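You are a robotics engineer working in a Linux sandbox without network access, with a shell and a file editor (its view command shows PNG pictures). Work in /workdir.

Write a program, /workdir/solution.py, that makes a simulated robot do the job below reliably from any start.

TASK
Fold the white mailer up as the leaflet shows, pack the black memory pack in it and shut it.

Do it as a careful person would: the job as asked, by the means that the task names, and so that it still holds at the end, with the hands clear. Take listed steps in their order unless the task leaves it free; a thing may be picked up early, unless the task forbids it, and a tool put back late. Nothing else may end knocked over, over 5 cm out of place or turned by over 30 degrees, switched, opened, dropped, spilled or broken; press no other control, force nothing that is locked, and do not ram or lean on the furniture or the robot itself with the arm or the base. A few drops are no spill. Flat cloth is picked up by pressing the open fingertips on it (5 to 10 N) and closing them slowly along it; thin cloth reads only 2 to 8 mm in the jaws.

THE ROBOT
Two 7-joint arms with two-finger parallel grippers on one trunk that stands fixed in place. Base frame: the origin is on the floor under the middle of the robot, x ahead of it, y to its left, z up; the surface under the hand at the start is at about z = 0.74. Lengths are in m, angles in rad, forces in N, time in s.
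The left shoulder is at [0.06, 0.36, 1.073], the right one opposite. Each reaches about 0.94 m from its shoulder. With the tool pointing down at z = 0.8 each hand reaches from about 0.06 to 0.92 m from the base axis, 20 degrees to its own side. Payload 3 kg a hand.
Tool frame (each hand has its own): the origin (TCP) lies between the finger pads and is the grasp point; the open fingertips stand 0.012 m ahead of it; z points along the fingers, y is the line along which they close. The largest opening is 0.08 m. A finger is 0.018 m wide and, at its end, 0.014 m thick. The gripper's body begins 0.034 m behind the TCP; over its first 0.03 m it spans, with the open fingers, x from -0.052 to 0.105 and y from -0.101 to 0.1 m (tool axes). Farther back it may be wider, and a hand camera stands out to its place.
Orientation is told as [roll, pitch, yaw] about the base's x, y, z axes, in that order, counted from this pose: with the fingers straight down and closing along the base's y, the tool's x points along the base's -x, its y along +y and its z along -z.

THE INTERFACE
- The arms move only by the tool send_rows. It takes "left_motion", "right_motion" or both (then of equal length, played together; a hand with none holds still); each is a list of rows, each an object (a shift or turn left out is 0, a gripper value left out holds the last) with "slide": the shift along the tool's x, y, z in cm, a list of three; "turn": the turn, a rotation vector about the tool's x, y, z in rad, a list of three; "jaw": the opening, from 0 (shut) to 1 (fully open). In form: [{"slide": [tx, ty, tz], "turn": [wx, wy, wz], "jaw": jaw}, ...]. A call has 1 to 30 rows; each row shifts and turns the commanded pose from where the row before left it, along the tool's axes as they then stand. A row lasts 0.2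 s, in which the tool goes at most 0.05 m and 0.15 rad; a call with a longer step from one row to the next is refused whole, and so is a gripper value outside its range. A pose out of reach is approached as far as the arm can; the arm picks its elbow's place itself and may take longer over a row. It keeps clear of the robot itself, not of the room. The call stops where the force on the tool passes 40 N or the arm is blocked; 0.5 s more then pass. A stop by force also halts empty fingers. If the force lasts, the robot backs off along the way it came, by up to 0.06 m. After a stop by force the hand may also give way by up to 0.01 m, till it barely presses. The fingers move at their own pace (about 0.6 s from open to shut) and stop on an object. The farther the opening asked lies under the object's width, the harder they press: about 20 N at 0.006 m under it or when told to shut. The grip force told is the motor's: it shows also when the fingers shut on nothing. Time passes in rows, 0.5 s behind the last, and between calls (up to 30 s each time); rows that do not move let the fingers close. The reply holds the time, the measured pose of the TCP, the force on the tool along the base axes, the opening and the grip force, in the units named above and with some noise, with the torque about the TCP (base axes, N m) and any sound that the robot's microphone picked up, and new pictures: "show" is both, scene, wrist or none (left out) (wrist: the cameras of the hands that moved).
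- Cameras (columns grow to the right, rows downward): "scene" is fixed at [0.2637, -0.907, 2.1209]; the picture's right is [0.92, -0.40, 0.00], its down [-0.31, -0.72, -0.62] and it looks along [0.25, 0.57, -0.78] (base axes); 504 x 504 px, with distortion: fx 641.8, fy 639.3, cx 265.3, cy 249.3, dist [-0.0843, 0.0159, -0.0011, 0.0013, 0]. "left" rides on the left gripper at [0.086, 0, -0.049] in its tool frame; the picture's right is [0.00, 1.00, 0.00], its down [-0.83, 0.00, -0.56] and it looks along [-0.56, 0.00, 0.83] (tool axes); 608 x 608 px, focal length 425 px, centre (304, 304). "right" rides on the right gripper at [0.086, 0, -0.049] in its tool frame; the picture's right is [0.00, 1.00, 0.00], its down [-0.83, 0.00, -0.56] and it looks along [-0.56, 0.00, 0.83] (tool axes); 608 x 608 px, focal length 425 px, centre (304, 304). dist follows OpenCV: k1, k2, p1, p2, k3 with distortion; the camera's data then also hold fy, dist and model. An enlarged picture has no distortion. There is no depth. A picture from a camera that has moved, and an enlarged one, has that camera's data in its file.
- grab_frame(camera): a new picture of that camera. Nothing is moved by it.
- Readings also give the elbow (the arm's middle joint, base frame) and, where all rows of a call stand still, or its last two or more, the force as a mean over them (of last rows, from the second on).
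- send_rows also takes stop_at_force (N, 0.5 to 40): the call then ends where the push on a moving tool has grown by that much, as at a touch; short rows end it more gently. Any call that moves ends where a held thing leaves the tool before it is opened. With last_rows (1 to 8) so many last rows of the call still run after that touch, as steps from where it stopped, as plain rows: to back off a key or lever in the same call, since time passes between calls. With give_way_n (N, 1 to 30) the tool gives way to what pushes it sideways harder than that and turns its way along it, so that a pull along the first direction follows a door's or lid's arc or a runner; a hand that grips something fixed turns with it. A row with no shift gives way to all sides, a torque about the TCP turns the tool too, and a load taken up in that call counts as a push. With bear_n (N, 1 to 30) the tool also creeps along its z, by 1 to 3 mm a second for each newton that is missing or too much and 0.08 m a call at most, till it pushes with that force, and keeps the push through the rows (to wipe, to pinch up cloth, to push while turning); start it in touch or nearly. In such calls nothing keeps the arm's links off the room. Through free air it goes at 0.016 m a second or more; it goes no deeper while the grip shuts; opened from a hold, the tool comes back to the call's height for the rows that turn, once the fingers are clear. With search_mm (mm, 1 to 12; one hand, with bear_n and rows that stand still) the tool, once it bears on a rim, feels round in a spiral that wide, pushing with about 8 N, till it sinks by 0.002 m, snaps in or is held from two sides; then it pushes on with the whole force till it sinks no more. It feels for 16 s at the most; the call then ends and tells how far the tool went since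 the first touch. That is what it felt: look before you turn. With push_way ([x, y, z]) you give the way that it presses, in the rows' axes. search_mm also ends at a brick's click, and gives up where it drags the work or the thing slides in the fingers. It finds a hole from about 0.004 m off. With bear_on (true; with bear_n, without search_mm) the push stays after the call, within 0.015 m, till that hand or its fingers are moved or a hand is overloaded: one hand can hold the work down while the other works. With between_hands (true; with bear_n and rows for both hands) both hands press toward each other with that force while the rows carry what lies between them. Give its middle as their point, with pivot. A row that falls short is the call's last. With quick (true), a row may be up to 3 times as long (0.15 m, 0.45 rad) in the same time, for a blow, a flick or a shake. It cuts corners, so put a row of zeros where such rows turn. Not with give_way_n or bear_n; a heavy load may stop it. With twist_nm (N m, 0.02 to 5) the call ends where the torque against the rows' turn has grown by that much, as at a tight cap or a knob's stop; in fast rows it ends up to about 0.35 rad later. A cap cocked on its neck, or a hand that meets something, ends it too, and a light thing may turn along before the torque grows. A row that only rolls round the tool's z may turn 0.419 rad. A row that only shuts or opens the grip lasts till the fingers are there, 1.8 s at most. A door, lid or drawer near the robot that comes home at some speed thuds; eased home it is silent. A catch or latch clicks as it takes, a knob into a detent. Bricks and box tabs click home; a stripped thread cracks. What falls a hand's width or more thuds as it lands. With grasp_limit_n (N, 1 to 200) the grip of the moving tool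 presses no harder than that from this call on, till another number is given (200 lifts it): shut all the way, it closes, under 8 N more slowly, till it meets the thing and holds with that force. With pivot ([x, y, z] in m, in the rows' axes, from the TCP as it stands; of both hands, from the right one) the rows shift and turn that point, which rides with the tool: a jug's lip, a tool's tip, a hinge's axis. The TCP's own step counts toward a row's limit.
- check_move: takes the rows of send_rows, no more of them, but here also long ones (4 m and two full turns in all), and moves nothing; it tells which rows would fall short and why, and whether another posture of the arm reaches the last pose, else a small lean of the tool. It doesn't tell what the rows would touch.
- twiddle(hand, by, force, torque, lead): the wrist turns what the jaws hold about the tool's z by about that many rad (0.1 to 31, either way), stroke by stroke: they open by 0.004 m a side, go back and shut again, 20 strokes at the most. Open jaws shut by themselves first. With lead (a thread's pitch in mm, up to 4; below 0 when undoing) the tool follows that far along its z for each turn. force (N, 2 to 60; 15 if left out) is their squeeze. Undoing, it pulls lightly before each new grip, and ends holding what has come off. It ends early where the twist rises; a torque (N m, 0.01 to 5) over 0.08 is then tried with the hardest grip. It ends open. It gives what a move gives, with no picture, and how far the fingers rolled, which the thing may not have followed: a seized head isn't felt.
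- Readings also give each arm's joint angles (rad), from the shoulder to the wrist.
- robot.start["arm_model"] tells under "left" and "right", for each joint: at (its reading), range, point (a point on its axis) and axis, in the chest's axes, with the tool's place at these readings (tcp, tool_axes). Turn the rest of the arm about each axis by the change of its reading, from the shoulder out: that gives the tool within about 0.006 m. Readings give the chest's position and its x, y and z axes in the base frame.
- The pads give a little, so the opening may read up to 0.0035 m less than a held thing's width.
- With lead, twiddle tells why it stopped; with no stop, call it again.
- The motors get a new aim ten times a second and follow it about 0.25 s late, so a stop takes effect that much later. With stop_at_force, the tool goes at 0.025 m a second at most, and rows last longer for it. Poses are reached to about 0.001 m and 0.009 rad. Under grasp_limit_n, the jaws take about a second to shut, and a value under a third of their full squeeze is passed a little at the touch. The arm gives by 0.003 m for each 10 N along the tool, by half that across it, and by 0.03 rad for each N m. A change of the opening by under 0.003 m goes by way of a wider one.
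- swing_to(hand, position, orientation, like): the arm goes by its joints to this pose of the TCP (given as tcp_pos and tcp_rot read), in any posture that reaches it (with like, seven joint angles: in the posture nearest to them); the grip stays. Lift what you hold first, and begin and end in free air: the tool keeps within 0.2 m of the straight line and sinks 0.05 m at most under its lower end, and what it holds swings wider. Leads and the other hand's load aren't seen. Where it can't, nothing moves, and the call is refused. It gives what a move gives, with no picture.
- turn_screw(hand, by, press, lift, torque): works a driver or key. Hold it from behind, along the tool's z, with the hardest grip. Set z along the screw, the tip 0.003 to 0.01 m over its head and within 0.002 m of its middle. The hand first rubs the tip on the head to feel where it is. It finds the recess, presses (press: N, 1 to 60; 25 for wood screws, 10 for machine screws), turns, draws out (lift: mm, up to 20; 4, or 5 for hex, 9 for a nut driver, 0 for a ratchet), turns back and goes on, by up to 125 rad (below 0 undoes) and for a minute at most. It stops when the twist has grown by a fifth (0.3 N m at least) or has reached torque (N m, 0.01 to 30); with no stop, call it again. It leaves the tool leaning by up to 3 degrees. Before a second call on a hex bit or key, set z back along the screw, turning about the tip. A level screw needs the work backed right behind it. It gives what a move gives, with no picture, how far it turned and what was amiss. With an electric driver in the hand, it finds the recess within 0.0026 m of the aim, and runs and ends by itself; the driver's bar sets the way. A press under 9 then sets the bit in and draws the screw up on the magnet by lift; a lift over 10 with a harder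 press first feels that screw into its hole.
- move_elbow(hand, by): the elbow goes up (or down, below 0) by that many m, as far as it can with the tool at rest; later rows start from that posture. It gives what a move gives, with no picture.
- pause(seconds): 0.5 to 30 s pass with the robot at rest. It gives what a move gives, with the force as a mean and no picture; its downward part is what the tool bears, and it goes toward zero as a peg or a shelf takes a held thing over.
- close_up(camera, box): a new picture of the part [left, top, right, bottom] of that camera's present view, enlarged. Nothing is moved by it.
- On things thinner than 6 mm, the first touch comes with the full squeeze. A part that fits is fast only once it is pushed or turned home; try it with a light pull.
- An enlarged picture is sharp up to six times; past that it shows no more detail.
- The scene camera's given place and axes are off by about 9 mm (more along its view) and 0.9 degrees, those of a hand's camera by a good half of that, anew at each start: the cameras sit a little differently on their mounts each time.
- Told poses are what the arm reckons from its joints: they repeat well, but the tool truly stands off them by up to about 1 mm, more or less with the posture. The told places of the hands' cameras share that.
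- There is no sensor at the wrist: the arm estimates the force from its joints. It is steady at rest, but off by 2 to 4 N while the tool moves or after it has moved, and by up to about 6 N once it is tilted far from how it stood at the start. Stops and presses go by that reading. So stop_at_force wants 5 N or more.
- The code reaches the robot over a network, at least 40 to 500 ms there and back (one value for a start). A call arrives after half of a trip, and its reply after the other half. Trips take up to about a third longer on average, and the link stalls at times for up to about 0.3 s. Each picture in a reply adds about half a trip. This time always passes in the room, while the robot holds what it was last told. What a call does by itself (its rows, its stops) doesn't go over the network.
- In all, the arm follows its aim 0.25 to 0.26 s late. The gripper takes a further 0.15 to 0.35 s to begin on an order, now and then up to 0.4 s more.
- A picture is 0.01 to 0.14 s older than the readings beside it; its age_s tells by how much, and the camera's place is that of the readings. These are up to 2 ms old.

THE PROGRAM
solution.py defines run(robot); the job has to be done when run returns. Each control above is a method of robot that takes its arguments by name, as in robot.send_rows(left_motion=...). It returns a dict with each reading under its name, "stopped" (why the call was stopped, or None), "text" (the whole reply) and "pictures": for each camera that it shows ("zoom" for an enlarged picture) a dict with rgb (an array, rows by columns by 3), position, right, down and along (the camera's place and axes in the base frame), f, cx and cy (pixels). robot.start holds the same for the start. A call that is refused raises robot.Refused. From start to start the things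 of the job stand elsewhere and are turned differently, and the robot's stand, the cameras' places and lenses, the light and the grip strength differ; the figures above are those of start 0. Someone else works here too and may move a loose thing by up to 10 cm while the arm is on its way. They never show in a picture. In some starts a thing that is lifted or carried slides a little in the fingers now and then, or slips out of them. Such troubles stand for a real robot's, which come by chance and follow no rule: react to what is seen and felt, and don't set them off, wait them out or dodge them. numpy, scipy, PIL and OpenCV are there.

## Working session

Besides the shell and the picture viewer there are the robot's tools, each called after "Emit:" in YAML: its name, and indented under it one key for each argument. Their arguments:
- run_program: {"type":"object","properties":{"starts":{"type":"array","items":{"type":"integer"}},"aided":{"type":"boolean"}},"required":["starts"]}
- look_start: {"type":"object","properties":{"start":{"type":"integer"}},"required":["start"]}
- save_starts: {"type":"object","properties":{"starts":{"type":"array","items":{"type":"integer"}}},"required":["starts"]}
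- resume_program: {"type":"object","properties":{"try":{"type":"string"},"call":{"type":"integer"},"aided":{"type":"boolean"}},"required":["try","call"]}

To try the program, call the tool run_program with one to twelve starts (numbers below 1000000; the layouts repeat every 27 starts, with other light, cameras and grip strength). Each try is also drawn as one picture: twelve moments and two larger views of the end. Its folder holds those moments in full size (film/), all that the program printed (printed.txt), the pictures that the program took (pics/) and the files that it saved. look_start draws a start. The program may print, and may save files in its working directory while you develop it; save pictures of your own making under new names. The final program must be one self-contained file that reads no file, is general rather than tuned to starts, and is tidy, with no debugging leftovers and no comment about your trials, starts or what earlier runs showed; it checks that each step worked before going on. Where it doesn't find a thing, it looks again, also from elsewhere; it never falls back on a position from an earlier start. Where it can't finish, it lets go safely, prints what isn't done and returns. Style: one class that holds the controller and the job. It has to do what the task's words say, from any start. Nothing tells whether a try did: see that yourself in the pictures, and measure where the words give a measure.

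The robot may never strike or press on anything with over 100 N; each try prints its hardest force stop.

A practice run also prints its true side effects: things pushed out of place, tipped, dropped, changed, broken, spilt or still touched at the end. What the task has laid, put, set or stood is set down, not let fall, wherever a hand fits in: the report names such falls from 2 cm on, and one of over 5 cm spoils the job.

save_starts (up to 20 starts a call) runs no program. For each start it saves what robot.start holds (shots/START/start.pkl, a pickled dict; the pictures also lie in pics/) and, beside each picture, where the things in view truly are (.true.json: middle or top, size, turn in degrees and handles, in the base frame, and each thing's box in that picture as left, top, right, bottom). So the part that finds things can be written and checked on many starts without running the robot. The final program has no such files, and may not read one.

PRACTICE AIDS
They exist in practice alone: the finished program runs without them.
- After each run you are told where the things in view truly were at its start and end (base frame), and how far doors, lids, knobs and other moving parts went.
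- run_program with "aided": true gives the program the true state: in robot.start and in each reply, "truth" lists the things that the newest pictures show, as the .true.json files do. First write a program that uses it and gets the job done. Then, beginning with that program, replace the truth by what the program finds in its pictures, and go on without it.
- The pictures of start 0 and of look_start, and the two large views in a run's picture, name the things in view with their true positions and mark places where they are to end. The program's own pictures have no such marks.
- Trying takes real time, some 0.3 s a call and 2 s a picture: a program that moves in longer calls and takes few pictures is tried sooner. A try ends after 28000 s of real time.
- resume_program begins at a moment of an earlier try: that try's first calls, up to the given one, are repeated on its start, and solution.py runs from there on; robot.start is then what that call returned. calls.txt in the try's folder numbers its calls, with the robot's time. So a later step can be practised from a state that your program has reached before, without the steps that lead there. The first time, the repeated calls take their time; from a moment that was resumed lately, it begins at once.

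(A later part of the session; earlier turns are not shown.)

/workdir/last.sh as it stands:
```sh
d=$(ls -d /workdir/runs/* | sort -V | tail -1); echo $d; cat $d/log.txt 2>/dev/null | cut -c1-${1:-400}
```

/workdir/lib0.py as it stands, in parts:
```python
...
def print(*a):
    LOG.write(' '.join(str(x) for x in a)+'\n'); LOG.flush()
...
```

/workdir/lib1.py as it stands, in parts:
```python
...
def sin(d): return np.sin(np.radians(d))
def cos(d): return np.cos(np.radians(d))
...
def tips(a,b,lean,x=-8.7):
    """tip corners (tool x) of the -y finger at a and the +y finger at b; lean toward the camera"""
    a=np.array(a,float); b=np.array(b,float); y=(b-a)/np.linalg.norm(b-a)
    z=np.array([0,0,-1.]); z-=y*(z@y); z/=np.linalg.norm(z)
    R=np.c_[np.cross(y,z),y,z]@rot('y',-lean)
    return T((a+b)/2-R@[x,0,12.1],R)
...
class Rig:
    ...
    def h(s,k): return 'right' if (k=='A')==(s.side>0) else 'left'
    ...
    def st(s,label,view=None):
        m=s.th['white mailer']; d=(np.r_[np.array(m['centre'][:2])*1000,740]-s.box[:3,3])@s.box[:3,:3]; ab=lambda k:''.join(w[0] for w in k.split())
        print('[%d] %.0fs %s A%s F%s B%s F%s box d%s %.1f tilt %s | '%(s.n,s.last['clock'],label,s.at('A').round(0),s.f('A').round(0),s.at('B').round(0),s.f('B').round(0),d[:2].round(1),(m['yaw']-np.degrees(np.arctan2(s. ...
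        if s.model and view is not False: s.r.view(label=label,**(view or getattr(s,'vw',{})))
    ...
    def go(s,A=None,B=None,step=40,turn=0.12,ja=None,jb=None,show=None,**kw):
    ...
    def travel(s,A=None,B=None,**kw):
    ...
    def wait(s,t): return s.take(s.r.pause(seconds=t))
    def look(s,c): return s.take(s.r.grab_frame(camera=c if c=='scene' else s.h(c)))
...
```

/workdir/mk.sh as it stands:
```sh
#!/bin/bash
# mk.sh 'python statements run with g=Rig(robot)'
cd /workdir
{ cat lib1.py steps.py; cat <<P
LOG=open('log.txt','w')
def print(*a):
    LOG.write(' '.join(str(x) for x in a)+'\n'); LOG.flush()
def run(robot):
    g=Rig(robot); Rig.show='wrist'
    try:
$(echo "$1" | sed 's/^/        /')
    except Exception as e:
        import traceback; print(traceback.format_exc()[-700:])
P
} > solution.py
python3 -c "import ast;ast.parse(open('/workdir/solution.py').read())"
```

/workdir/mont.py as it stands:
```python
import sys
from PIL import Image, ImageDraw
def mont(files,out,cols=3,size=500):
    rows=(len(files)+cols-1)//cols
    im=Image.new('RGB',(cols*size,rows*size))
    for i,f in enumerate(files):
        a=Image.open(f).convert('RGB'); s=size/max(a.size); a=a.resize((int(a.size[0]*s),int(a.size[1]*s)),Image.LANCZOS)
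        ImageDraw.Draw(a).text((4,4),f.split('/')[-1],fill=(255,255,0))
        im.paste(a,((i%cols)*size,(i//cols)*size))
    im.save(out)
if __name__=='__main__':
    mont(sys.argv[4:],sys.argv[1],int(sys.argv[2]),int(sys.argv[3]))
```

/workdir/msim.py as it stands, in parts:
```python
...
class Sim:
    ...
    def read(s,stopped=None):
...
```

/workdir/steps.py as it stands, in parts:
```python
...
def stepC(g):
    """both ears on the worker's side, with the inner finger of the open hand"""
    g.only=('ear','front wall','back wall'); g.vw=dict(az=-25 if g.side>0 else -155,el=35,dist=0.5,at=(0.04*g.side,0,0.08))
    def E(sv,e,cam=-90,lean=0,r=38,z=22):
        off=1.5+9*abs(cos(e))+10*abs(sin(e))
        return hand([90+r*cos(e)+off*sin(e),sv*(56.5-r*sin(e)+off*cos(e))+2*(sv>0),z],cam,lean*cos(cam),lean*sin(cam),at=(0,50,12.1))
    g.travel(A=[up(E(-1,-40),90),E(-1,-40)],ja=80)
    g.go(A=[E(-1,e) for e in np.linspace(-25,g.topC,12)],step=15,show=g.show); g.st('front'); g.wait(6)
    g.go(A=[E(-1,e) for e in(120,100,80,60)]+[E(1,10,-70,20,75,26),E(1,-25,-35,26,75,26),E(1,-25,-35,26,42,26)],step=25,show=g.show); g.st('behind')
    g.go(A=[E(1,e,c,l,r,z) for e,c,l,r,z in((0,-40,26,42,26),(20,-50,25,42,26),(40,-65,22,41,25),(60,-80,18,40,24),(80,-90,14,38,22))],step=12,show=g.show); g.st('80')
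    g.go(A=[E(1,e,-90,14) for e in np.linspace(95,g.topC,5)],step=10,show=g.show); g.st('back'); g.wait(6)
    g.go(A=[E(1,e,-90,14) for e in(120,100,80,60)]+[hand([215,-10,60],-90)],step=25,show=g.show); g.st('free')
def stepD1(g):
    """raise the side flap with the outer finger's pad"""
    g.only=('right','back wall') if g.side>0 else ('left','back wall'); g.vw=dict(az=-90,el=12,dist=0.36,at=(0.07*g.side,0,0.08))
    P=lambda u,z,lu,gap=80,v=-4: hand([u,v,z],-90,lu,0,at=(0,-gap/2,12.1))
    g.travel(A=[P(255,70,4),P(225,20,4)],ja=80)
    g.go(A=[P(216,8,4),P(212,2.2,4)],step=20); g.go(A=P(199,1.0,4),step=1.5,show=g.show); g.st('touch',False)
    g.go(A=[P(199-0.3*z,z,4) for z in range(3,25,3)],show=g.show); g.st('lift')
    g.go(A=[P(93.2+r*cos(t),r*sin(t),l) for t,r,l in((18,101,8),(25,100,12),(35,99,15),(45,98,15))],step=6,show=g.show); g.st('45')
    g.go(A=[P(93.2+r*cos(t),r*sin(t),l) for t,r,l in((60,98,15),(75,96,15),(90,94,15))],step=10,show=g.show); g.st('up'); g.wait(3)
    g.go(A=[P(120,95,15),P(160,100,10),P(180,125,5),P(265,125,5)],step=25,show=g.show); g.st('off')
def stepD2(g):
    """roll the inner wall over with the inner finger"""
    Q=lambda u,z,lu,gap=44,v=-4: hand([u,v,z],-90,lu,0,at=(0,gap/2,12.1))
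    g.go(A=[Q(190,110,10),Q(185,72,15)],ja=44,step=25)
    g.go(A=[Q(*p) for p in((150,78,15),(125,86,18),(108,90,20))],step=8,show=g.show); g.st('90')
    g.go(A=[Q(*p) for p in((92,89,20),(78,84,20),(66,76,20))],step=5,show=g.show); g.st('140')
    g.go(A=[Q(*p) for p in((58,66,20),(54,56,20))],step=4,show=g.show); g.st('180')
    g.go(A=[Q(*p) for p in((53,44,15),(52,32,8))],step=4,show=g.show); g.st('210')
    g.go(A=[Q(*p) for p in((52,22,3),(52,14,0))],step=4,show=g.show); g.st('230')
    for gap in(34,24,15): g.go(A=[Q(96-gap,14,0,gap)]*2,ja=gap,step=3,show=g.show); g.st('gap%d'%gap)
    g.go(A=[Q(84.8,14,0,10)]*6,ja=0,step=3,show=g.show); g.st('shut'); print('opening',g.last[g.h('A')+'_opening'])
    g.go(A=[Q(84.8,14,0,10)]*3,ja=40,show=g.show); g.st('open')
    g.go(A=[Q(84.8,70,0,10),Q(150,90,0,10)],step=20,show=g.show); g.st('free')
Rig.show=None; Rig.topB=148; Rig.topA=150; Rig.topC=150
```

Emit:
resume_program:
  try: "026_start26"
  call: 69
  aided: true

```text
start 26: the program ran to its end; ended at 248 s after 23 calls; force stops 0; side effects: mailer front is still touched; picture: runs/027_start26/film.png
truly, at the start (base frame, m): white mailer middle [0.594, -0.12, 0.741], turned -178.0 degrees; black memory pack middle [0.563, 0.139, 0.753], turned 50.0 degrees; white mailer inside top [0.594, -0.124, 0.743], turned -178.0 degrees; microswitch middle [0.545, 0.227, 0.745], turned -97.0 degrees; white mailer right back ear middle [0.482, -0.206, 0.741], turned to 0.0 degrees (shut 90.0, open 0.0); microswitch middle [0.596, 0.227, 0.745], turned -93.0 degrees; white mailer right lid wing middle [0.499, -0.289, 0.741], turned to 0.0 degrees (shut 90.0, open 0.0); microswitch middle [0.544, 0.296, 0.745], turned -86.0 degrees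; white mailer back wall middle [0.597, -0.203, 0.741], turned to -0.0 degrees (shut 90.0, open 0.0); white mailer lid middle [0.6, -0.284, 0.741], turned to -0.0 degrees (shut 90.0, open 0.0); white mailer right outer wall middle [0.474, -0.124, 0.741], turned to -0.0 degrees (shut 90.0, open 0.0); microswitch middle [0.596, 0.296, 0.745], turned -81.0 degrees; steel stick middle [0.663, 0.286, 0.784], turned -90.0 degrees; white mailer right wall top middle [0.444, -0.126, 0.741], turned to -0.0 degrees (shut 90.0, open 0.0); white dust washer middle [0.663, 0.212, 0.746], turned 90.0 degrees; white mailer right inner wall middle [0.415, -0.127, 0.741], turned to -0.0 degrees (shut 90.0, open 0.0)
truly, at the end (base frame, m): white mailer middle [0.569, -0.191, 0.742], turned -90.0 degrees; white mailer inside top [0.573, -0.191, 0.743], turned -90.0 degrees; white mailer left front ear middle [0.509, -0.076, 0.767], turned to -9.6 degrees (shut 90.0, open 0.0); white mailer front wall middle [0.513, -0.191, 0.768], turned to 89.6 degrees (shut 90.0, open 0.0); white mailer left outer wall middle [0.57, -0.071, 0.742], turned to 0.1 degrees (shut 90.0, open 0.0); white mailer right lid wing middle [0.643, -0.292, 0.849], turned to 0.0 degrees (shut 90.0, open 0.0); white mailer right wall top middle [0.569, -0.341, 0.742], turned to 0.2 degrees (shut 90.0, open 0.0); white mailer right front ear middle [0.537, -0.282, 0.767], turned to 86.7 degrees (shut 90.0, open 0.0); white mailer right inner wall middle [0.569, -0.37, 0.742], turned to 0.1 degrees (shut 90.0, open 0.0); white mailer right back ear middle [0.606, -0.285, 0.77], turned to 80.4 degrees (shut 90.0, open 0.0); white mailer right outer wall middle [0.569, -0.311, 0.742], turned to 0.0 degrees (shut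 90.0, open 0.0); white mailer back wall middle [0.63, -0.191, 0.768], turned to 80.4 degrees (shut 90.0, open 0.0); white mailer lid middle [0.644, -0.191, 0.848], turned to 0.2 degrees (shut 90.0, open 0.0); grey cloth tray middle [0.49, -0.642, 0.753], turned -90.0 degrees; yellow polishing cloth middle [0.741, -0.646, 0.761], its own corners [[0.649, -0.606, 0.747], [0.667, -0.677, 0.753], [0.806, -0.644, 0.741], [0.731, -0.535, 0.741]], 23% lying open; white dust washer middle [0.663, 0.212, 0.746], turned 90.0 degrees
truly, parts that move: white mailer right back ear turns from 90 (shut) to 0 (open) degrees: 0 at the start, -0.6 to 138.9 on the way, 80.4 at the end; white mailer right lid wing turns from 90 (shut) to 0 (open) degrees: 0 at the start, 0 to 0 on the way, 0 at the end; white mailer back wall turns from 90 (shut) to 0 (open) degrees: -0 at the start, -0 to 89.4 on the way, 80.4 at the end; white mailer lid turns from 90 (shut) to 0 (open) degrees: -0 at the start, -0 to 0.2 on the way, 0.2 at the end; white mailer right outer wall turns from 90 (shut) to 0 (open) degrees: -0 at the start, -0 to -0 on the way, 0 at the end; white mailer right wall top turns from 90 (shut) to 0 (open) degrees: -0 at the start, -0 to 0.2 on the way, 0.2 at the end; white mailer right inner wall turns from 90 (shut) to 0 (open) degrees: -0 at the start, -0 to 0.1 on the way, 0.1 at the end; white mailer left front ear turns from 90 (shut) to 0 (open) degrees: -9.7 at the start, -9.7 to -9.6 on the way, -9.6 at the end
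```

```bash
cd /workdir && ./last.sh
```

```text
/workdir/runs/027_start26
[2] 194s hold A[215. -11.  61.] F[ 0. -1.  0.] B[-57. -55.  25.] F[-3. -3. 16.] box d[0. 0.] 0.0 tilt 0 | bw 80 fw 90 lfe -10 rbe 80 rfe 87
[5] 200s touch A[163.  -3.   4.] F[11.  1.  0.] B[-57. -55.  25.] F[-5. -3. 15.] box d[-1.  1.] 0.0 tilt 0 | bw 80 rbe 80 rfe 87
[6] 203s lift A[152.  -4.  27.] F[ 2. -1. -2.] B[-58. -55.  25.] F[-6. -3. 15.] box d[-1.  1.] 0.0 tilt 0 | bw 80 rbe 80 rfe 87
[7] 207s 45 A[124.  -4.  80.] F[-1. -1. -1.] B[-57. -55.  25.] F[-4. -3. 14.] box d[-1.  1.] 0.0 tilt 0 | bw 80 rbe 80 rfe 87
[8] 210s up A[ 54.  -3. 104.] F[ 1. -1.  1.] B[-57. -55.  25.] F[-3. -1. 13.] box d[-1.  1.] 0.0 tilt 0 | bw 80 rbe 80 rfe 87
[10] 217s off A[225.  -4. 129.] F[-1.  2.  0.] B[-57. -55.  25.] F[-3. -2. 12.] box d[-1.  1.] 0.0 tilt 0 | bw 80 rbe 80 rfe 87
[12] 223s 90 A[129.  -3.  83.] F[ 2. -1. -1.] B[-57. -55.  25.] F[-2. -2. 11.] box d[0. 1.] 0.0 tilt 0 | bw 80 rbe 80 rfe 87
[13] 226s 140 A[87. -4. 68.] F[-1. -1.  0.] B[-57. -55.  24.] F[-2. -1. 13.] box d[0. 1.] 0.0 tilt 0 | bw 80 rbe 80 rfe 87
[14] 228s 180 A[75. -3. 49.] F[ 0. -1. -0.] B[-56. -55.  24.] F[-2. -1. 12.] box d[0. 1.] 0.0 tilt 0 | bw 80 rbe 80 rfe 87
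[15] 231s 210 A[74. -3. 30.] F[ 1. -1.  0.] B[-56. -55.  24.] F[-1. -0. 10.] box d[0. 1.] 0.0 tilt 0 | bw 80 rbe 80 rfe 87
[16] 233s 230 A[74. -3. 14.] F[0. 1. 0.] B[-56. -55.  24.] F[-2. -0. 10.] box d[0. 1.] 0.0 tilt 0 | bw 80 rbe 80 rfe 87
[17] 235s gap34 A[80. -3. 15.] F[-1.  1.  0.] B[-56. -55.  24.] F[-1. -2. 10.] box d[0. 1.] 0.0 tilt 0 | bw 80 rbe 80 rfe 87
[18] 237s gap24 A[84. -4. 14.] F[-1. -0.  0.] B[-56. -55.  24.] F[-2. -1. 12.] box d[0. 1.] 0.0 tilt 0 | bw 80 rbe 80 rfe 87
[19] 239s gap15 A[88. -4. 14.] F[-2. -0. -1.] B[-56. -55.  24.] F[-1. -1. 10.] box d[0. 1.] 0.0 tilt 0 | bw 80 rbe 80 rfe 87
[20] 241s shut A[89. -4. 14.] F[-3. -1.  0.] B[-56. -55.  24.] F[ 0. -1. 10.] box d[0. 1.] 0.0 tilt 0 | bw 80 rbe 80 rfe 90
opening 0.0028
[21] 244s open A[89. -4. 14.] F[-1. -0.  1.] B[-56. -55.  24.] F[-1. -1.  9.] box d[0. 1.] 0.0 tilt 0 | bw 80 rbe 80 rfe 87
[22] 246s free A[156.  -4.  90.] F[-1. -0. -0.] B[-56. -55.  24.] F[-1. -0. 10.] box d[0. 1.] 0.0 tilt 0 | bw 80 rbe 80 rfe 87
[23] 246s end A[156.  -4.  90.] F[-1. -0. -0.] B[-56. -55.  24.] F[-1. -0. 10.] box d[0. 1.] 0.0 tilt 0 | bw 80 rbe 80 rfe 87
```

```bash
cd /workdir && python3 - <<'E'
s=open('steps.py').read()
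i=s.index("    P=lambda u,z,lu,gap=80,v=-4"); j=s.index('def stepD2')
s=s[:i]+'''    W=lambda ua,za,ub,zb,l=0,v=0: tips([ua,v,za],[ub,v-30,zb],l)
    g.travel(A=[W(235,70,240,70),W(218,12,224,12)],ja=18)
    g.go(A=[W(211,1.5,218,2)],step=20); g.go(A=[W(208,0.5,215,1.2),W(200.5,0.2,208.5,1.2)],step=1.5,show=g.show); g.st('touch',False)
    g.go(A=[W(200.5-0.25*z,z,208.5-0.25*z,1.2+0.12*z) for z in range(2,15,2)],show=g.show); g.st('lift')
    g.go(A=[W(197+0.4*k,14,205-1.4*k,3) for k in range(1,6)],show=g.show); g.st('swap',False)
    def arc(t,r,l,v=0): u,z=93.2+r*cos(t),r*sin(t); return W(u,z,u,z,l,v)
    g.go(A=[arc(3,105,0),arc(6,103,10),arc(10,102,20),arc(18,100,25)],step=4,turn=0.07,show=g.show); g.st('18')
    g.go(A=[arc(30,99,27),arc(45,98,27,-3),arc(60,97,27,-10)],step=10,show=g.show); g.st('60')
    g.go(A=[arc(72,96,27,-16),arc(85,95,27,-20)],step=10,show=g.show); g.st('85'); g.wait(3)
    g.go(A=[arc(60,97,27,-16),arc(40,99,27,-16),arc(30,135,20,-16)],step=25,show=g.show); g.st('off')
'''+s[j:]
s=s.replace("g.go(A=[Q(190,110,10),Q(185,72,15)],ja=44,step=25)","g.travel(A=[Q(225,85,10),Q(190,62,15)],ja=44)")
s=s.replace("((150,78,15),(125,86,18),(108,90,20))","((170,66,17),(150,76,20),(125,86,20),(108,90,20))")
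open('steps.py','w').write(s)
E
./mk.sh "g.look('scene'); g.locate(); g.go(B=up(g.aim('B'),-5),step=2); g.st('hold')
stepD1(g); stepD2(g); g.look('scene'); g.st('end')"
```

```text
(no output)
```

Emit:
resume_program:
  try: "026_start26"
  call: 69
  aided: true

```text
start 26: the program ran to its end; ended at 246 s after 20 calls; force stops 0; side effects: mailer front is still touched; mailer right side is still touched; mailer right inner is still touched; picture: runs/028_start26/film.png
truly, at the start (base frame, m): white mailer middle [0.594, -0.12, 0.741], turned -178.0 degrees; black memory pack middle [0.563, 0.139, 0.753], turned 50.0 degrees; white mailer inside top [0.594, -0.124, 0.743], turned -178.0 degrees; microswitch middle [0.545, 0.227, 0.745], turned -97.0 degrees; white mailer right back ear middle [0.482, -0.206, 0.741], turned to 0.0 degrees (shut 90.0, open 0.0); microswitch middle [0.596, 0.227, 0.745], turned -93.0 degrees; white mailer right lid wing middle [0.499, -0.289, 0.741], turned to 0.0 degrees (shut 90.0, open 0.0); microswitch middle [0.544, 0.296, 0.745], turned -86.0 degrees; white mailer back wall middle [0.597, -0.203, 0.741], turned to -0.0 degrees (shut 90.0, open 0.0); white mailer lid middle [0.6, -0.284, 0.741], turned to -0.0 degrees (shut 90.0, open 0.0); white mailer right outer wall middle [0.474, -0.124, 0.741], turned to -0.0 degrees (shut 90.0, open 0.0); microswitch middle [0.596, 0.296, 0.745], turned -81.0 degrees; steel stick middle [0.663, 0.286, 0.784], turned -90.0 degrees; white mailer right wall top middle [0.444, -0.126, 0.741], turned to -0.0 degrees (shut 90.0, open 0.0); white dust washer middle [0.663, 0.212, 0.746], turned 90.0 degrees; white mailer right inner wall middle [0.415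, -0.127, 0.741], turned to -0.0 degrees (shut 90.0, open 0.0)
truly, at the end (base frame, m): white mailer middle [0.57, -0.19, 0.742], turned -90.0 degrees; white mailer inside top [0.574, -0.19, 0.743], turned -90.0 degrees; white mailer right inner wall middle [0.57, -0.269, 0.774], turned to 102.0 degrees (shut 90.0, open 0.0); white mailer right outer wall middle [0.57, -0.284, 0.768], turned to 88.9 degrees (shut 90.0, open 0.0); white mailer right front ear middle [0.538, -0.28, 0.767], turned to 89.4 degrees (shut 90.0, open 0.0); white mailer right wall top middle [0.57, -0.282, 0.796], turned to 57.1 degrees (shut 90.0, open 0.0); white mailer right back ear middle [0.606, -0.281, 0.771], turned to 89.2 degrees (shut 90.0, open 0.0); white mailer left front ear middle [0.509, -0.076, 0.767], turned to -9.6 degrees (shut 90.0, open 0.0); white mailer front wall middle [0.513, -0.19, 0.768], turned to 89.4 degrees (shut 90.0, open 0.0); white mailer left outer wall middle [0.57, -0.07, 0.742], turned to 0.2 degrees (shut 90.0, open 0.0); white mailer back wall middle [0.631, -0.19, 0.768], turned to 80.1 degrees (shut 90.0, open 0.0); white mailer right lid wing middle [0.645, -0.292, 0.849], turned to 0.0 degrees (shut 90.0, open 0.0); white mailer lid middle [0.645, -0.19, 0.848], turned to 0.2 degrees (shut 90.0, open 0.0); white mailer tuck flap middle [0.657, -0.19, 0.925], turned to 0.8 degrees (shut 90.0, open 0.0); white dust washer middle [0.663, 0.212, 0.746], turned 90.0 degrees; grey cloth tray middle [0.49, -0.642, 0.753], turned -90.0 degrees
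truly, parts that move: white mailer right back ear turns from 90 (shut) to 0 (open) degrees: 0 at the start, 0 to 97.5 on the way, 89.2 at the end; white mailer right lid wing turns from 90 (shut) to 0 (open) degrees: 0 at the start, 0 to 0 on the way, 0 at the end; white mailer back wall turns from 90 (shut) to 0 (open) degrees: -0 at the start, -0 to 80.5 on the way, 80.1 at the end; white mailer lid turns from 90 (shut) to 0 (open) degrees: -0 at the start, -0 to 0.2 on the way, 0.2 at the end; white mailer right outer wall turns from 90 (shut) to 0 (open) degrees: -0 at the start, -0 to 90.5 on the way, 88.9 at the end; white mailer right wall top turns from 90 (shut) to 0 (open) degrees: -0 at the start, -0 to 68.8 on the way, 57.1 at the end; white mailer right inner wall turns from 90 (shut) to 0 (open) degrees: -0 at the start, -0 to 102.9 on the way, 102 at the end; white mailer left front ear turns from 90 (shut) to 0 (open) degrees: -9.6 at the start, -9.6 to -9.6 on the way, -9.6 at the end
```

```bash
cd /workdir && ./last.sh
```

```text
/workdir/runs/028_start26
[2] 194s hold A[215. -11.  61.] F[ 0. -1.  0.] B[-57. -55.  25.] F[-2. -3. 15.] box d[0. 0.] 0.0 tilt 0 | bw 80 fw 90 lfe -10 rbe 80 rfe 87
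[5] 202s touch A[217. -12.   1.] F[12.  3.  0.] B[-57. -55.  25.] F[-3. -3. 14.] box d[0. 1.] 0.0 tilt 0 | bw 80 rbe 80 rfe 87
[6] 205s lift A[213. -12.  10.] F[7. 3. 2.] B[-57. -55.  25.] F[-6. -3. 13.] box d[-1.  1.] 0.0 tilt 0 | bw 80 rbe 80 rfe 87 riw 7 row 2 rwt 7
[7] 208s swap A[212. -15.  11.] F[12.  1.  3.] B[-58. -55.  25.] F[-5. -2. 14.] box d[-1.  1.] 0.0 tilt 0 | bw 80 rbe 80 rfe 87 riw 10 rwt 9
[8] 212s 18 A[196. -15.  28.] F[ 2. -2.  0.] B[-58. -55.  25.] F[-8. -3. 14.] box d[-3.  2.] 0.0 tilt 0 | bw 80 rbe 80 rfe 87 riw 11 row 12 rwt 12
[9] 215s 60 A[149. -25.  81.] F[ 1. -1. -1.] B[-58. -55.  25.] F[-6. -2. 13.] box d[-1.  1.] 0.0 tilt 1 | bw 80 rbe 80 rfe 88 riw 6 row 54 rwt 8
[10] 217s 85 A[109. -34.  92.] F[ 1. -1. -2.] B[-58. -55.  25.] F[-5. -1. 11.] box d[-1.  1.] 0.0 tilt 0 | bw 79 rbe 87 rfe 89 riw 6 row 80 rwt 7
[12] 224s off A[217. -31.  65.] F[-1. -0. -1.] B[-57. -55.  25.] F[-3.  0. 12.] box d[-1.  1.] 0.0 tilt 0 | bw 79 rbe 80 rfe 87 riw 1 row 43 rwt 1
[14] 232s 90 A[128.  -4.  83.] F[ 1. -1. -2.] B[-57. -55.  24.] F[-0. -1. 11.] box d[-1.  2.] 0.0 tilt 0 | bw 78 rbe 89 rfe 89 riw 3 row 87 rwt 4
[15] 235s 140 A[86. -3. 69.] F[3. 1. 1.] B[-57. -55.  24.] F[-2. -2. 11.] box d[-1.  2.] 0.0 tilt 0 | bw 78 rbe 93 rfe 90 riw 12 row 90 rwt 47
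[16] 238s 180 A[75. -3. 50.] F[ 1. -0.  4.] B[-57. -55.  24.] F[-2. -1. 13.] box d[-1.  2.] 0.0 tilt 0 | bw 79 rbe 98 rfe 90 riw 22 row 90 rwt 69
[17] 240s 210 A[72. -3. 30.] F[0. 0. 4.] B[-57. -55.  24.] F[-1. -0. 12.] box d[-1.  2.] 0.0 tilt 0 | bw 80 rbe 95 rfe 90 riw 61 row 90 rwt 66
[18] 242s 230 A[73. -4. 15.] F[-1. -1.  2.] B[-57. -55.  24.] F[-2.  0. 11.] box d[-1.  2.] 0.0 tilt 0 | bw 80 rbe 89 rfe 89 riw 71 row 87 rwt 65
[19] 244s gap34 A[77. -4. 14.] F[-4. -1.  0.] B[-56. -55.  24.] F[ 0.  0. 11.] box d[0. 2.] 0.0 tilt 0 | bw 80 rbe 89 rfe 89 riw 90 row 88 rwt 56
   [20] stopped: stopped in row 3 (right hand): the held thing left the tool; the commanded pose is now the
[20] 246s FAIL A[82. -3. 14.] F[-2. -1.  1.] B[-57. -55.  24.] F[ 0. -0.  0.] box d[-1.  2.] 0.0 tilt 0 | bw 80 rbe 89 rfe 89 riw 103 row 89 rwt 57
back (most recent call last):
  File "solution.py", line 211, in run
    stepD1(g); stepD2(g); g.look('scene'); g.st('end')
               ~~~~~~^^^
  File "solution.py", line 199, in stepD2
    for gap in(34,24,15): g.go(A=[Q(96-gap,14,0,gap)]*2,ja=gap,step=3,show=g.show); g.st('gap%d'%gap)
                          ~~~~^^^^^^^^^^^^^^^^^^^^^^^^^^^^^^^^^^^^^^^^^^^^^^^^^^^^
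  File "solution.py", line 82, in go
    if 'out of reach' in r['text'] or (r['stopped'] and 'stop_at_force' not in kw): s.st('FAIL'); raise RuntimeError('fell short')
                                                                                                  ^^^^^^^^^^^^^^^^^^^^^^^^^^^^^^^^
RuntimeError: fell short
```

```bash
cd /workdir && tail -1 runs/028_start26/calls.txt && sed -i "s/if 'out of reach' in r\['text'\] or (r\['stopped'\] and 'stop_at_force' not in kw):/if 'out of reach' in r['text'] or (r['stopped'] and 'stop_at_force' not in kw and 'left the tool' not in r['stopped']):/" lib1.py && ./mk.sh "g.only=('right','back wall'); g.look('A'); g.locate()
Q=lambda u,z,lu,gap=44,v=-4: hand([u,v,z],-90,lu,0,at=(0,gap/2,12.1))
g.go(B=up(g.aim('B'),-4),step=2)
for gap in(18,13,0):
    g.go(A=[Q(84.8-max(gap-10,0),14,0,max(gap,10))]*4,ja=gap,step=3,show=g.show); g.st('gap%d'%gap); print('opening',g.last['right_opening'],g.last['right_finger_force'])
g.go(A=[Q(84.8,10,0,10)]*2,step=2,show=g.show); g.st('down')
g.go(A=[Q(84.8,8,0,10)]*2,step=2,show=g.show); g.st('down')
g.wait(3)
g.go(A=[Q(84.8,12,0,10)]*3,ja=40,show=g.show); g.st('open')
g.go(A=[Q(84.8,70,0,10),Q(84.8,110,0,10,-20)],step=20,show=g.show); g.st('free')"
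```

```text
89 246.0 s send_rows
```

Emit:
resume_program:
  try: "028_start26"
  call: 89
  aided: true

```text
start 26: the program ran to its end; ended at 267 s after 10 calls; force stops 0; side effects: mailer front is still touched; picture: runs/029_start26/film.png
truly, at the start (base frame, m): white mailer middle [0.594, -0.12, 0.741], turned -178.0 degrees; black memory pack middle [0.563, 0.139, 0.753], turned 50.0 degrees; white mailer inside top [0.594, -0.124, 0.743], turned -178.0 degrees; microswitch middle [0.545, 0.227, 0.745], turned -97.0 degrees; white mailer right back ear middle [0.482, -0.206, 0.741], turned to 0.0 degrees (shut 90.0, open 0.0); microswitch middle [0.596, 0.227, 0.745], turned -93.0 degrees; white mailer right lid wing middle [0.499, -0.289, 0.741], turned to 0.0 degrees (shut 90.0, open 0.0); microswitch middle [0.544, 0.296, 0.745], turned -86.0 degrees; white mailer back wall middle [0.597, -0.203, 0.741], turned to -0.0 degrees (shut 90.0, open 0.0); white mailer lid middle [0.6, -0.284, 0.741], turned to -0.0 degrees (shut 90.0, open 0.0); white mailer right outer wall middle [0.474, -0.124, 0.741], turned to -0.0 degrees (shut 90.0, open 0.0); microswitch middle [0.596, 0.296, 0.745], turned -81.0 degrees; steel stick middle [0.663, 0.286, 0.784], turned -90.0 degrees; white mailer right wall top middle [0.444, -0.126, 0.741], turned to -0.0 degrees (shut 90.0, open 0.0); white dust washer middle [0.663, 0.212, 0.746], turned 90.0 degrees; white mailer right inner wall middle [0.415, -0.127, 0.741], turned to -0.0 degrees (shut 90.0, open 0.0)
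truly, at the end (base frame, m): white mailer middle [0.571, -0.19, 0.742], turned -90.0 degrees; white mailer inside top [0.575, -0.19, 0.743], turned -90.0 degrees; white mailer left front ear middle [0.51, -0.076, 0.767], turned to -9.6 degrees (shut 90.0, open 0.0); white mailer front wall middle [0.514, -0.19, 0.768], turned to 89.3 degrees (shut 90.0, open 0.0); white mailer right inner wall middle [0.571, -0.292, 0.8], turned to 70.8 degrees (shut 90.0, open 0.0); white mailer right wall top middle [0.571, -0.316, 0.787], turned to 36.0 degrees (shut 90.0, open 0.0); white mailer left outer wall middle [0.571, -0.07, 0.742], turned to 0.2 degrees (shut 90.0, open 0.0); white mailer right front ear middle [0.539, -0.281, 0.767], turned to 86.7 degrees (shut 90.0, open 0.0); white mailer right lid wing middle [0.645, -0.291, 0.849], turned to 0.0 degrees (shut 90.0, open 0.0); white mailer right outer wall middle [0.571, -0.3, 0.763], turned to 52.0 degrees (shut 90.0, open 0.0); white mailer right back ear middle [0.607, -0.284, 0.77], turned to 80.4 degrees (shut 90.0, open 0.0); white mailer lid middle [0.644, -0.19, 0.848], turned to 0.2 degrees (shut 90.0, open 0.0); white mailer back wall middle [0.632, -0.19, 0.768], turned to 80.9 degrees (shut 90.0, open 0.0); white mailer tuck flap middle [0.656, -0.19, 0.925], turned to 0.8 degrees (shut 90.0, open 0.0); grey cloth tray middle [0.49, -0.642, 0.753], turned -90.0 degrees; mailer leaflet middle [0.947, -0.201, 0.873], turned -101.0 degrees
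truly, parts that move: white mailer right back ear turns from 90 (shut) to 0 (open) degrees: 0 at the start, 0 to 97.5 on the way, 80.4 at the end; white mailer right lid wing turns from 90 (shut) to 0 (open) degrees: 0 at the start, 0 to 0 on the way, 0 at the end; white mailer back wall turns from 90 (shut) to 0 (open) degrees: -0 at the start, -0 to 81.9 on the way, 80.9 at the end; white mailer lid turns from 90 (shut) to 0 (open) degrees: -0 at the start, -0 to 0.2 on the way, 0.2 at the end; white mailer right outer wall turns from 90 (shut) to 0 (open) degrees: -0 at the start, -0 to 90.5 on the way, 52 at the end; white mailer right wall top turns from 90 (shut) to 0 (open) degrees: -0 at the start, -0 to 68.8 on the way, 36 at the end; white mailer right inner wall turns from 90 (shut) to 0 (open) degrees: -0 at the start, -0 to 119.4 on the way, 70.8 at the end; white mailer left front ear turns from 90 (shut) to 0 (open) degrees: -9.6 at the start, -9.6 to -9.6 on the way, -9.6 at the end
```

```bash
cd /workdir && ./last.sh; d=$(ls -d runs/* | tail -1); python3 mont.py v/a.png 3 450 $(ls $d/pics/*.png | tail -8 | sed -n '1p;4p;8p')
```

```text
/workdir/runs/029_start26
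[3] 251s gap18 A[86. -4. 15.] F[1. 0. 2.] B[-56. -56.  24.] F[-3. -2.  9.] box d[0. 1.] 0.0 tilt 0 | bw 81 rbe 90 rfe 90 riw 110 row 90 rwt 58
opening 0.0179 2.9
   [4] stopped: stopped in row 3 (right hand): the held thing left the tool; the commanded pose is now the
[4] 253s gap13 A[89. -4. 14.] F[-1.  1.  0.] B[-56. -56.  24.] F[-3. -2.  1.] box d[0. 1.] 0.0 tilt 0 | bw 82 rbe 90 rfe 90 riw 118 row 90 rwt 59
opening 0.0112 1.6
[5] 255s gap0 A[90. -4. 14.] F[-1.  1.  1.] B[-56. -56.  24.] F[-0. -1.  0.] box d[0. 1.] 0.0 tilt 0 | bw 82 rbe 90 rfe 90 riw 119 row 90 rwt 60
opening 0.0087 25.3
[6] 257s down A[90. -4. 14.] F[-0. -3. 11.] B[-56. -56.  24.] F[-0.  0.  0.] box d[0. 1.] 0.0 tilt 0 | bw 82 rbe 90 rfe 90 riw 119 row 90 rwt 60
[7] 258s down A[90. -4. 14.] F[ 0. -5. 16.] B[-56. -56.  24.] F[-0.  1.  0.] box d[0. 1.] 0.0 tilt 0 | bw 82 rbe 90 rfe 90 riw 119 row 90 rwt 60
[9] 264s open A[90. -3. 13.] F[-0. -2.  4.] B[-56. -56.  24.] F[ 0. -1. -0.] box d[0. 1.] 0.0 tilt 0 | bw 82 rbe 89 rfe 90 riw 102 row 89 rwt 58
[10] 266s free A[ 89. -20. 110.] F[ 1.  0. -1.] B[-56. -56.  24.] F[ 0. -1.  0.] box d[0. 1.] 0.0 tilt 0 | bw 81 rbe 80 rfe 87 riw 71 row 52 rwt 36
```

View /workdir/v/a.png

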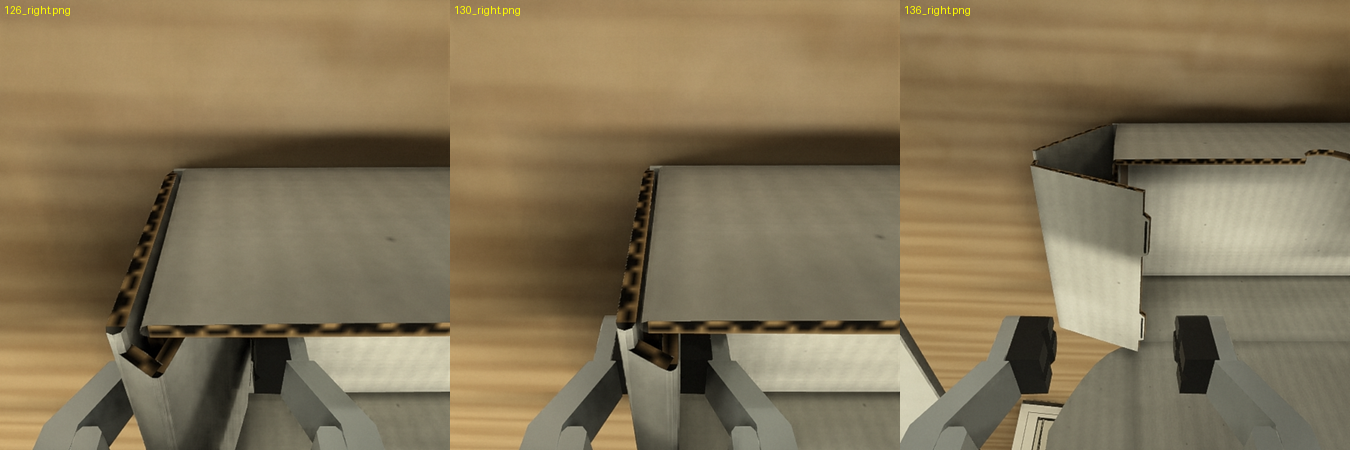

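```bash
cd /workdir && python3 - <<'E'
s=open('steps.py').read()
i=s.index("    for gap in(34,24,15)"); j=s.index('Rig.show=None')
s=s[:i]+'''    for gap in(34,24,16,11): g.go(A=[Q(95.2-gap,17,0,gap)]*2,ja=gap,step=3)
    g.look('A'); g.st('gap'); print('opening',g.last[g.h('A')+'_opening'])
    for z in(12,8,4): g.go(A=[Q(84.2,z,0,11)]*2,step=3,show=g.show); g.st('down')
    g.go(A=[Q(84.2,6,0,11)]*4,ja=0,step=3,show=g.show); g.st('shut'); print('opening',g.last[g.h('A')+'_opening'])
    g.go(A=[Q(84.2,14,0,11)]*3,ja=40,show=g.show); g.st('open')
    g.go(A=[Q(84.8,70,0,10),Q(110,100,0,10,-20)],step=20,show=g.show); g.st('free')
'''+s[j:]
s=s.replace("Q(52,14,0))]","Q(52,17,0))]").replace("(52,22,3),(52,14,0)","(52,24,3),(52,17,0)").replace("Rig.topA=150","Rig.topA=162")
s=s.replace("E(1,-25,-35,26,75,26),E(1,-25,-35,26,42,26)]","E(1,-40,-35,26,75,26),E(1,-40,-35,26,44,26)]").replace("in((0,-40,26,42,26),","in((-20,-37,26,42,26),(0,-40,26,42,26),")
open('steps.py','w').write(s)
E
./mk.sh "Rig.show=None; stepA(g); g.look('scene'); g.st('A done')
g.go(B=up(g.aim('B'),60),step=20); g.locate('scene'); g.travel(B=hand([-200,-80,130],180,-10,0)); pinch(g,-56,22); Rig.show='wrist'; shift(g,570,-190,-90); g.st('moved')
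g.go(B=up(g.aim('B'),-3),step=2); stepC(g); g.go(B=up(g.aim('B'),-3),step=2); Rig.show=None; stepD1(g); Rig.show='wrist'; stepD2(g)"
```

```text
(no output)
```

Emit:
resume_program:
  try: "023_start26"
  call: 31
  aided: true

```text
start 26: the program ran to its end; ended at 258 s after 65 calls; force stops 0; side effects: mailer front is still touched; picture: runs/030_start26/film.png
truly, at the start (base frame, m): white mailer middle [0.594, -0.12, 0.741], turned -178.0 degrees; black memory pack middle [0.563, 0.139, 0.753], turned 50.0 degrees; white mailer inside top [0.594, -0.124, 0.743], turned -178.0 degrees; microswitch middle [0.545, 0.227, 0.745], turned -97.0 degrees; white mailer right back ear middle [0.482, -0.206, 0.741], turned to 0.0 degrees (shut 90.0, open 0.0); microswitch middle [0.596, 0.227, 0.745], turned -93.0 degrees; white mailer right lid wing middle [0.499, -0.289, 0.741], turned to 0.0 degrees (shut 90.0, open 0.0); microswitch middle [0.544, 0.296, 0.745], turned -86.0 degrees; white mailer back wall middle [0.597, -0.203, 0.741], turned to -0.0 degrees (shut 90.0, open 0.0); white mailer lid middle [0.6, -0.284, 0.741], turned to -0.0 degrees (shut 90.0, open 0.0); white mailer right outer wall middle [0.474, -0.124, 0.741], turned to -0.0 degrees (shut 90.0, open 0.0); microswitch middle [0.596, 0.296, 0.745], turned -81.0 degrees; steel stick middle [0.663, 0.286, 0.784], turned -90.0 degrees; white mailer right wall top middle [0.444, -0.126, 0.741], turned to -0.0 degrees (shut 90.0, open 0.0); white dust washer middle [0.663, 0.212, 0.746], turned 90.0 degrees; white mailer right inner wall middle [0.415, -0.127, 0.741], turned to -0.0 degrees (shut 90.0, open 0.0)
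truly, at the end (base frame, m): white mailer middle [0.57, -0.189, 0.742], turned -90.0 degrees; white mailer inside top [0.574, -0.189, 0.743], turned -90.0 degrees; white mailer left front ear middle [0.509, -0.075, 0.767], turned to -9.6 degrees (shut 90.0, open 0.0); white mailer front wall middle [0.513, -0.19, 0.768], turned to 89.4 degrees (shut 90.0, open 0.0); white mailer right wall top middle [0.57, -0.28, 0.795], turned to 77.5 degrees (shut 90.0, open 0.0); white mailer right lid wing middle [0.634, -0.291, 0.85], turned to 0.5 degrees (shut 90.0, open 0.0); white mailer right outer wall middle [0.57, -0.283, 0.768], turned to 89.6 degrees (shut 90.0, open 0.0); white mailer right front ear middle [0.538, -0.28, 0.767], turned to 89.5 degrees (shut 90.0, open 0.0); white mailer right inner wall middle [0.57, -0.276, 0.77], turned to 101.6 degrees (shut 90.0, open 0.0); white mailer left outer wall middle [0.57, -0.069, 0.742], turned to 0.4 degrees (shut 90.0, open 0.0); white mailer right back ear middle [0.603, -0.28, 0.768], turned to 89.5 degrees (shut 90.0, open 0.0); white mailer back wall middle [0.628, -0.189, 0.768], turned to 86.0 degrees (shut 90.0, open 0.0); white mailer lid middle [0.634, -0.189, 0.849], turned to 0.0 degrees (shut 90.0, open 0.0); white mailer tuck flap middle [0.639, -0.189, 0.927], turned to 0.8 degrees (shut 90.0, open 0.0); grey cloth tray middle [0.49, -0.642, 0.753], turned -90.0 degrees; white dust washer middle [0.663, 0.212, 0.746], turned 90.0 degrees
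truly, parts that move: white mailer right back ear turns from 90 (shut) to 0 (open) degrees: 0 at the start, -37.3 to 142.3 on the way, 89.5 at the end; white mailer right lid wing turns from 90 (shut) to 0 (open) degrees: 0 at the start, 0 to 0.5 on the way, 0.5 at the end; white mailer back wall turns from 90 (shut) to 0 (open) degrees: -0 at the start, -0 to 150.6 on the way, 86 at the end; white mailer lid turns from 90 (shut) to 0 (open) degrees: -0 at the start, -0.1 to 12.4 on the way, 0 at the end; white mailer right outer wall turns from 90 (shut) to 0 (open) degrees: -0 at the start, -0 to 90.5 on the way, 89.6 at the end; white mailer right wall top turns from 90 (shut) to 0 (open) degrees: -0 at the start, -0 to 98.6 on the way, 77.5 at the end; white mailer right inner wall turns from 90 (shut) to 0 (open) degrees: -0 at the start, -0 to 107.2 on the way, 101.6 at the end; white mailer front wall turns from 90 (shut) to 0 (open) degrees: 85.6 at the start, 85.5 to 90.5 on the way, 89.4 at the end
```

```bash
cd /workdir && ./last.sh | tail -n +9
```

```text
[16] 119s 150 A[-1. 31. 25.] F[ 6.  9. 22.] B[-163.    0.    6.] F[-2. -3. 15.] box d[-0.7 -3.5] -1.0 tilt 0 | bw 142 fw 86 lbe -8 rbe -8 tf 1
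[18] 128s held A[-1. 28. 21.] F[ 4.  4. 16.] B[-163.    0.    6.] F[-1. -3. 15.] box d[-0.7 -3.5] -1.0 tilt 0 | bw 151 fw 86 lbe -37 rbe -37
[19] 132s free A[  0. 114.  40.] F[ 2. -1. -1.] B[-163.    0.    6.] F[-1. -3. 16.] box d[-0.7 -3.5] -1.0 tilt 0 | bw 89 fw 86 lbe -18 rbe -18
[20] 137s off A[260. 100. 130.] F[-1.  0. -0.] B[-163.    0.    6.] F[-1. -4. 17.] box d[-0.7 -3.5] -1.0 tilt 0 | bw 89 fw 86 lbe -18 rbe -18
[21] 137s A done A[260. 100. 130.] F[-1.  0. -0.] B[-163.    0.    6.] F[-1. -4. 17.] box d[-0.7 -3.5] -1.0 tilt 0 | bw 89 fw 86 lbe -18 rbe -18
[28] 152s moved A[ 234. -121.  130.] F[0. 0. 0.] B[-55. -56.  26.] F[-1. -1. -1.] box d[0. 0.] 0.0 tilt 0 | bw 82 fw 90 lbe -18
[31] 161s front A[114. -25.  22.] F[1. 2. 2.] B[-55. -56.  26.] F[-2. -1.  6.] box d[0. 1.] 0.0 tilt 0 | bw 82 fw 90 lbe -17 lfe -10 rbe -17 rfe 151
[33] 173s behind A[145. 140.  26.] F[ 4.  1. -2.] B[-55. -55.  26.] F[-4. -3.  6.] box d[-2.  4.] 2.0 tilt 1 | bw 81 fw 90 lbe -17 lfe -10 rbe -13
[34] 177s 80 A[160.  23.  23.] F[ 2. -0.  0.] B[-55. -55.  26.] F[-2.  0.  5.] box d[0. 2.] 1.0 tilt 0 | bw 88 fw 89 lbe -17 lfe -10 rbe 74 rfe 87
[35] 180s back A[113.  27.  23.] F[ 2. -1.  1.] B[-55. -55.  26.] F[-3. -2.  5.] box d[0. 2.] 1.0 tilt 0 | bw 86 fw 90 lbe -17 lfe -10 rbe 142 rfe 87
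[37] 189s free A[215. -10.  61.] F[-1.  1.  1.] B[-55. -56.  26.] F[-2. -2.  5.] box d[1. 1.] 0.0 tilt 0 | bw 84 fw 90 lbe -17 lfe -10 rbe 84
[41] 199s touch A[216. -12.   2.] F[12.  1.  1.] B[-55. -55.  26.] F[-5. -3. 11.] box d[0. 1.] 0.0 tilt 0 | bw 84 rbe 84
[42] 201s lift A[213. -11.  10.] F[7. 4. 2.] B[-56. -56.  25.] F[-7. -3. 14.] box d[-1.  1.] 0.0 tilt 0 | bw 84 rbe 84 riw 8 rwt 8
[43] 203s swap A[212. -15.  10.] F[14.  2.  3.] B[-56. -55.  25.] F[-7. -3. 14.] box d[-1.  1.] 0.0 tilt 0 | bw 84 rbe 84 riw 10 rwt 9
[44] 208s 18 A[196. -15.  28.] F[ 3.  0. -2.] B[-57. -55.  26.] F[-7. -2. 13.] box d[-2.  2.] 1.0 tilt 0 | bw 84 rbe 84 riw 11 row 12 rwt 12
[45] 210s 60 A[149. -25.  80.] F[ 1. -0. -0.] B[-56. -55.  25.] F[-6. -2. 13.] box d[-1.  2.] 0.0 tilt 1 | bw 84 rbe 84 riw 6 row 55 rwt 7
[46] 213s 85 A[108. -35.  91.] F[ 2. -1. -3.] B[-56. -55.  25.] F[-3. -2. 10.] box d[0. 2.] 0.0 tilt 0 | bw 83 rbe 88 riw 6 row 81 rwt 7
[48] 219s off A[217. -31.  65.] F[-2. -2. -2.] B[-55. -55.  25.] F[-3. -1. 11.] box d[0. 2.] 0.0 tilt 0 | bw 83 rbe 84 riw 1 row 44 rwt 1
[50] 226s 90 A[128.  -3.  83.] F[ 2. -1. -1.] B[-55. -55.  25.] F[-2. -0. 10.] box d[0. 2.] 0.0 tilt 0 | bw 83 rbe 89 rfe 89 riw 4 row 88 rwt 4
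[51] 230s 140 A[86. -4. 70.] F[ 3. -1.  3.] B[-55. -55.  25.] F[-1. -1. 10.] box d[0. 2.] 0.0 tilt 0 | bw 83 rbe 90 rfe 90 riw 12 row 90 rwt 47
[52] 232s 180 A[74. -4. 50.] F[ 1. -1.  3.] B[-55. -55.  25.] F[-2.  1.  8.] box d[0. 2.] 0.0 tilt 0 | bw 83 rbe 90 rfe 90 riw 12 row 90 rwt 79
[53] 235s 210 A[73. -2. 30.] F[1. 2. 3.] B[-55. -55.  25.] F[-1. -1.  9.] box d[0. 2.] 0.0 tilt 0 | bw 84 rbe 90 rfe 90 riw 32 row 90 rwt 91
[54] 237s 230 A[72. -3. 18.] F[-1. -1.  3.] B[-55. -55.  25.] F[-2. -1. 10.] box d[0. 2.] 0.0 tilt 0 | bw 85 rbe 90 rfe 90 riw 42 row 90 rwt 96
[59] 244s gap A[88. -4. 20.] F[-1. -2.  6.] B[-54. -55.  25.] F[-2. -0.  9.] box d[0. 2.] 0.0 tilt 0 | bw 86 rbe 90 rfe 90 riw 102 row 90 rwt 71
opening 0.0134
[60] 247s down A[89. -3. 16.] F[ 1. -1. 12.] B[-54. -55.  25.] F[-1. -1.  9.] box d[0. 2.] 0.0 tilt 0 | bw 86 rbe 90 rfe 90 riw 106 row 90 rwt 70
[61] 249s down A[89. -2. 12.] F[ 1.  1. 11.] B[-54. -55.  25.] F[-1.  1.  8.] box d[0. 2.] 0.0 tilt 0 | bw 86 rbe 90 rfe 90 riw 106 row 90 rwt 70
[62] 251s down A[89. -2. 12.] F[ 2. -4. 22.] B[-55. -55.  25.] F[-1.  1.  7.] box d[0. 2.] 0.0 tilt 0 | bw 86 rbe 90 rfe 90 riw 106 row 90 rwt 70
[63] 253s shut A[90. -2. 12.] F[ 3. -2. 16.] B[-55. -55.  25.] F[-3. -1. 10.] box d[0. 2.] 0.0 tilt 0 | bw 86 rbe 90 rfe 90 riw 107 row 90 rwt 73
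opening 0.009
[64] 255s open A[89. -4. 15.] F[ 2.  1. -0.] B[-55. -55.  24.] F[-2. -0.  9.] box d[0. 2.] 0.0 tilt 0 | bw 86 rbe 90 rfe 90 riw 102 row 90 rwt 77
[65] 258s free A[115. -19. 101.] F[-0. -1.  0.] B[-55. -55.  24.] F[-3. -0.  8.] box d[0. 2.] 0.0 tilt 0 | bw 86 rbe 90 rfe 90 riw 102 row 90 rwt 77
```

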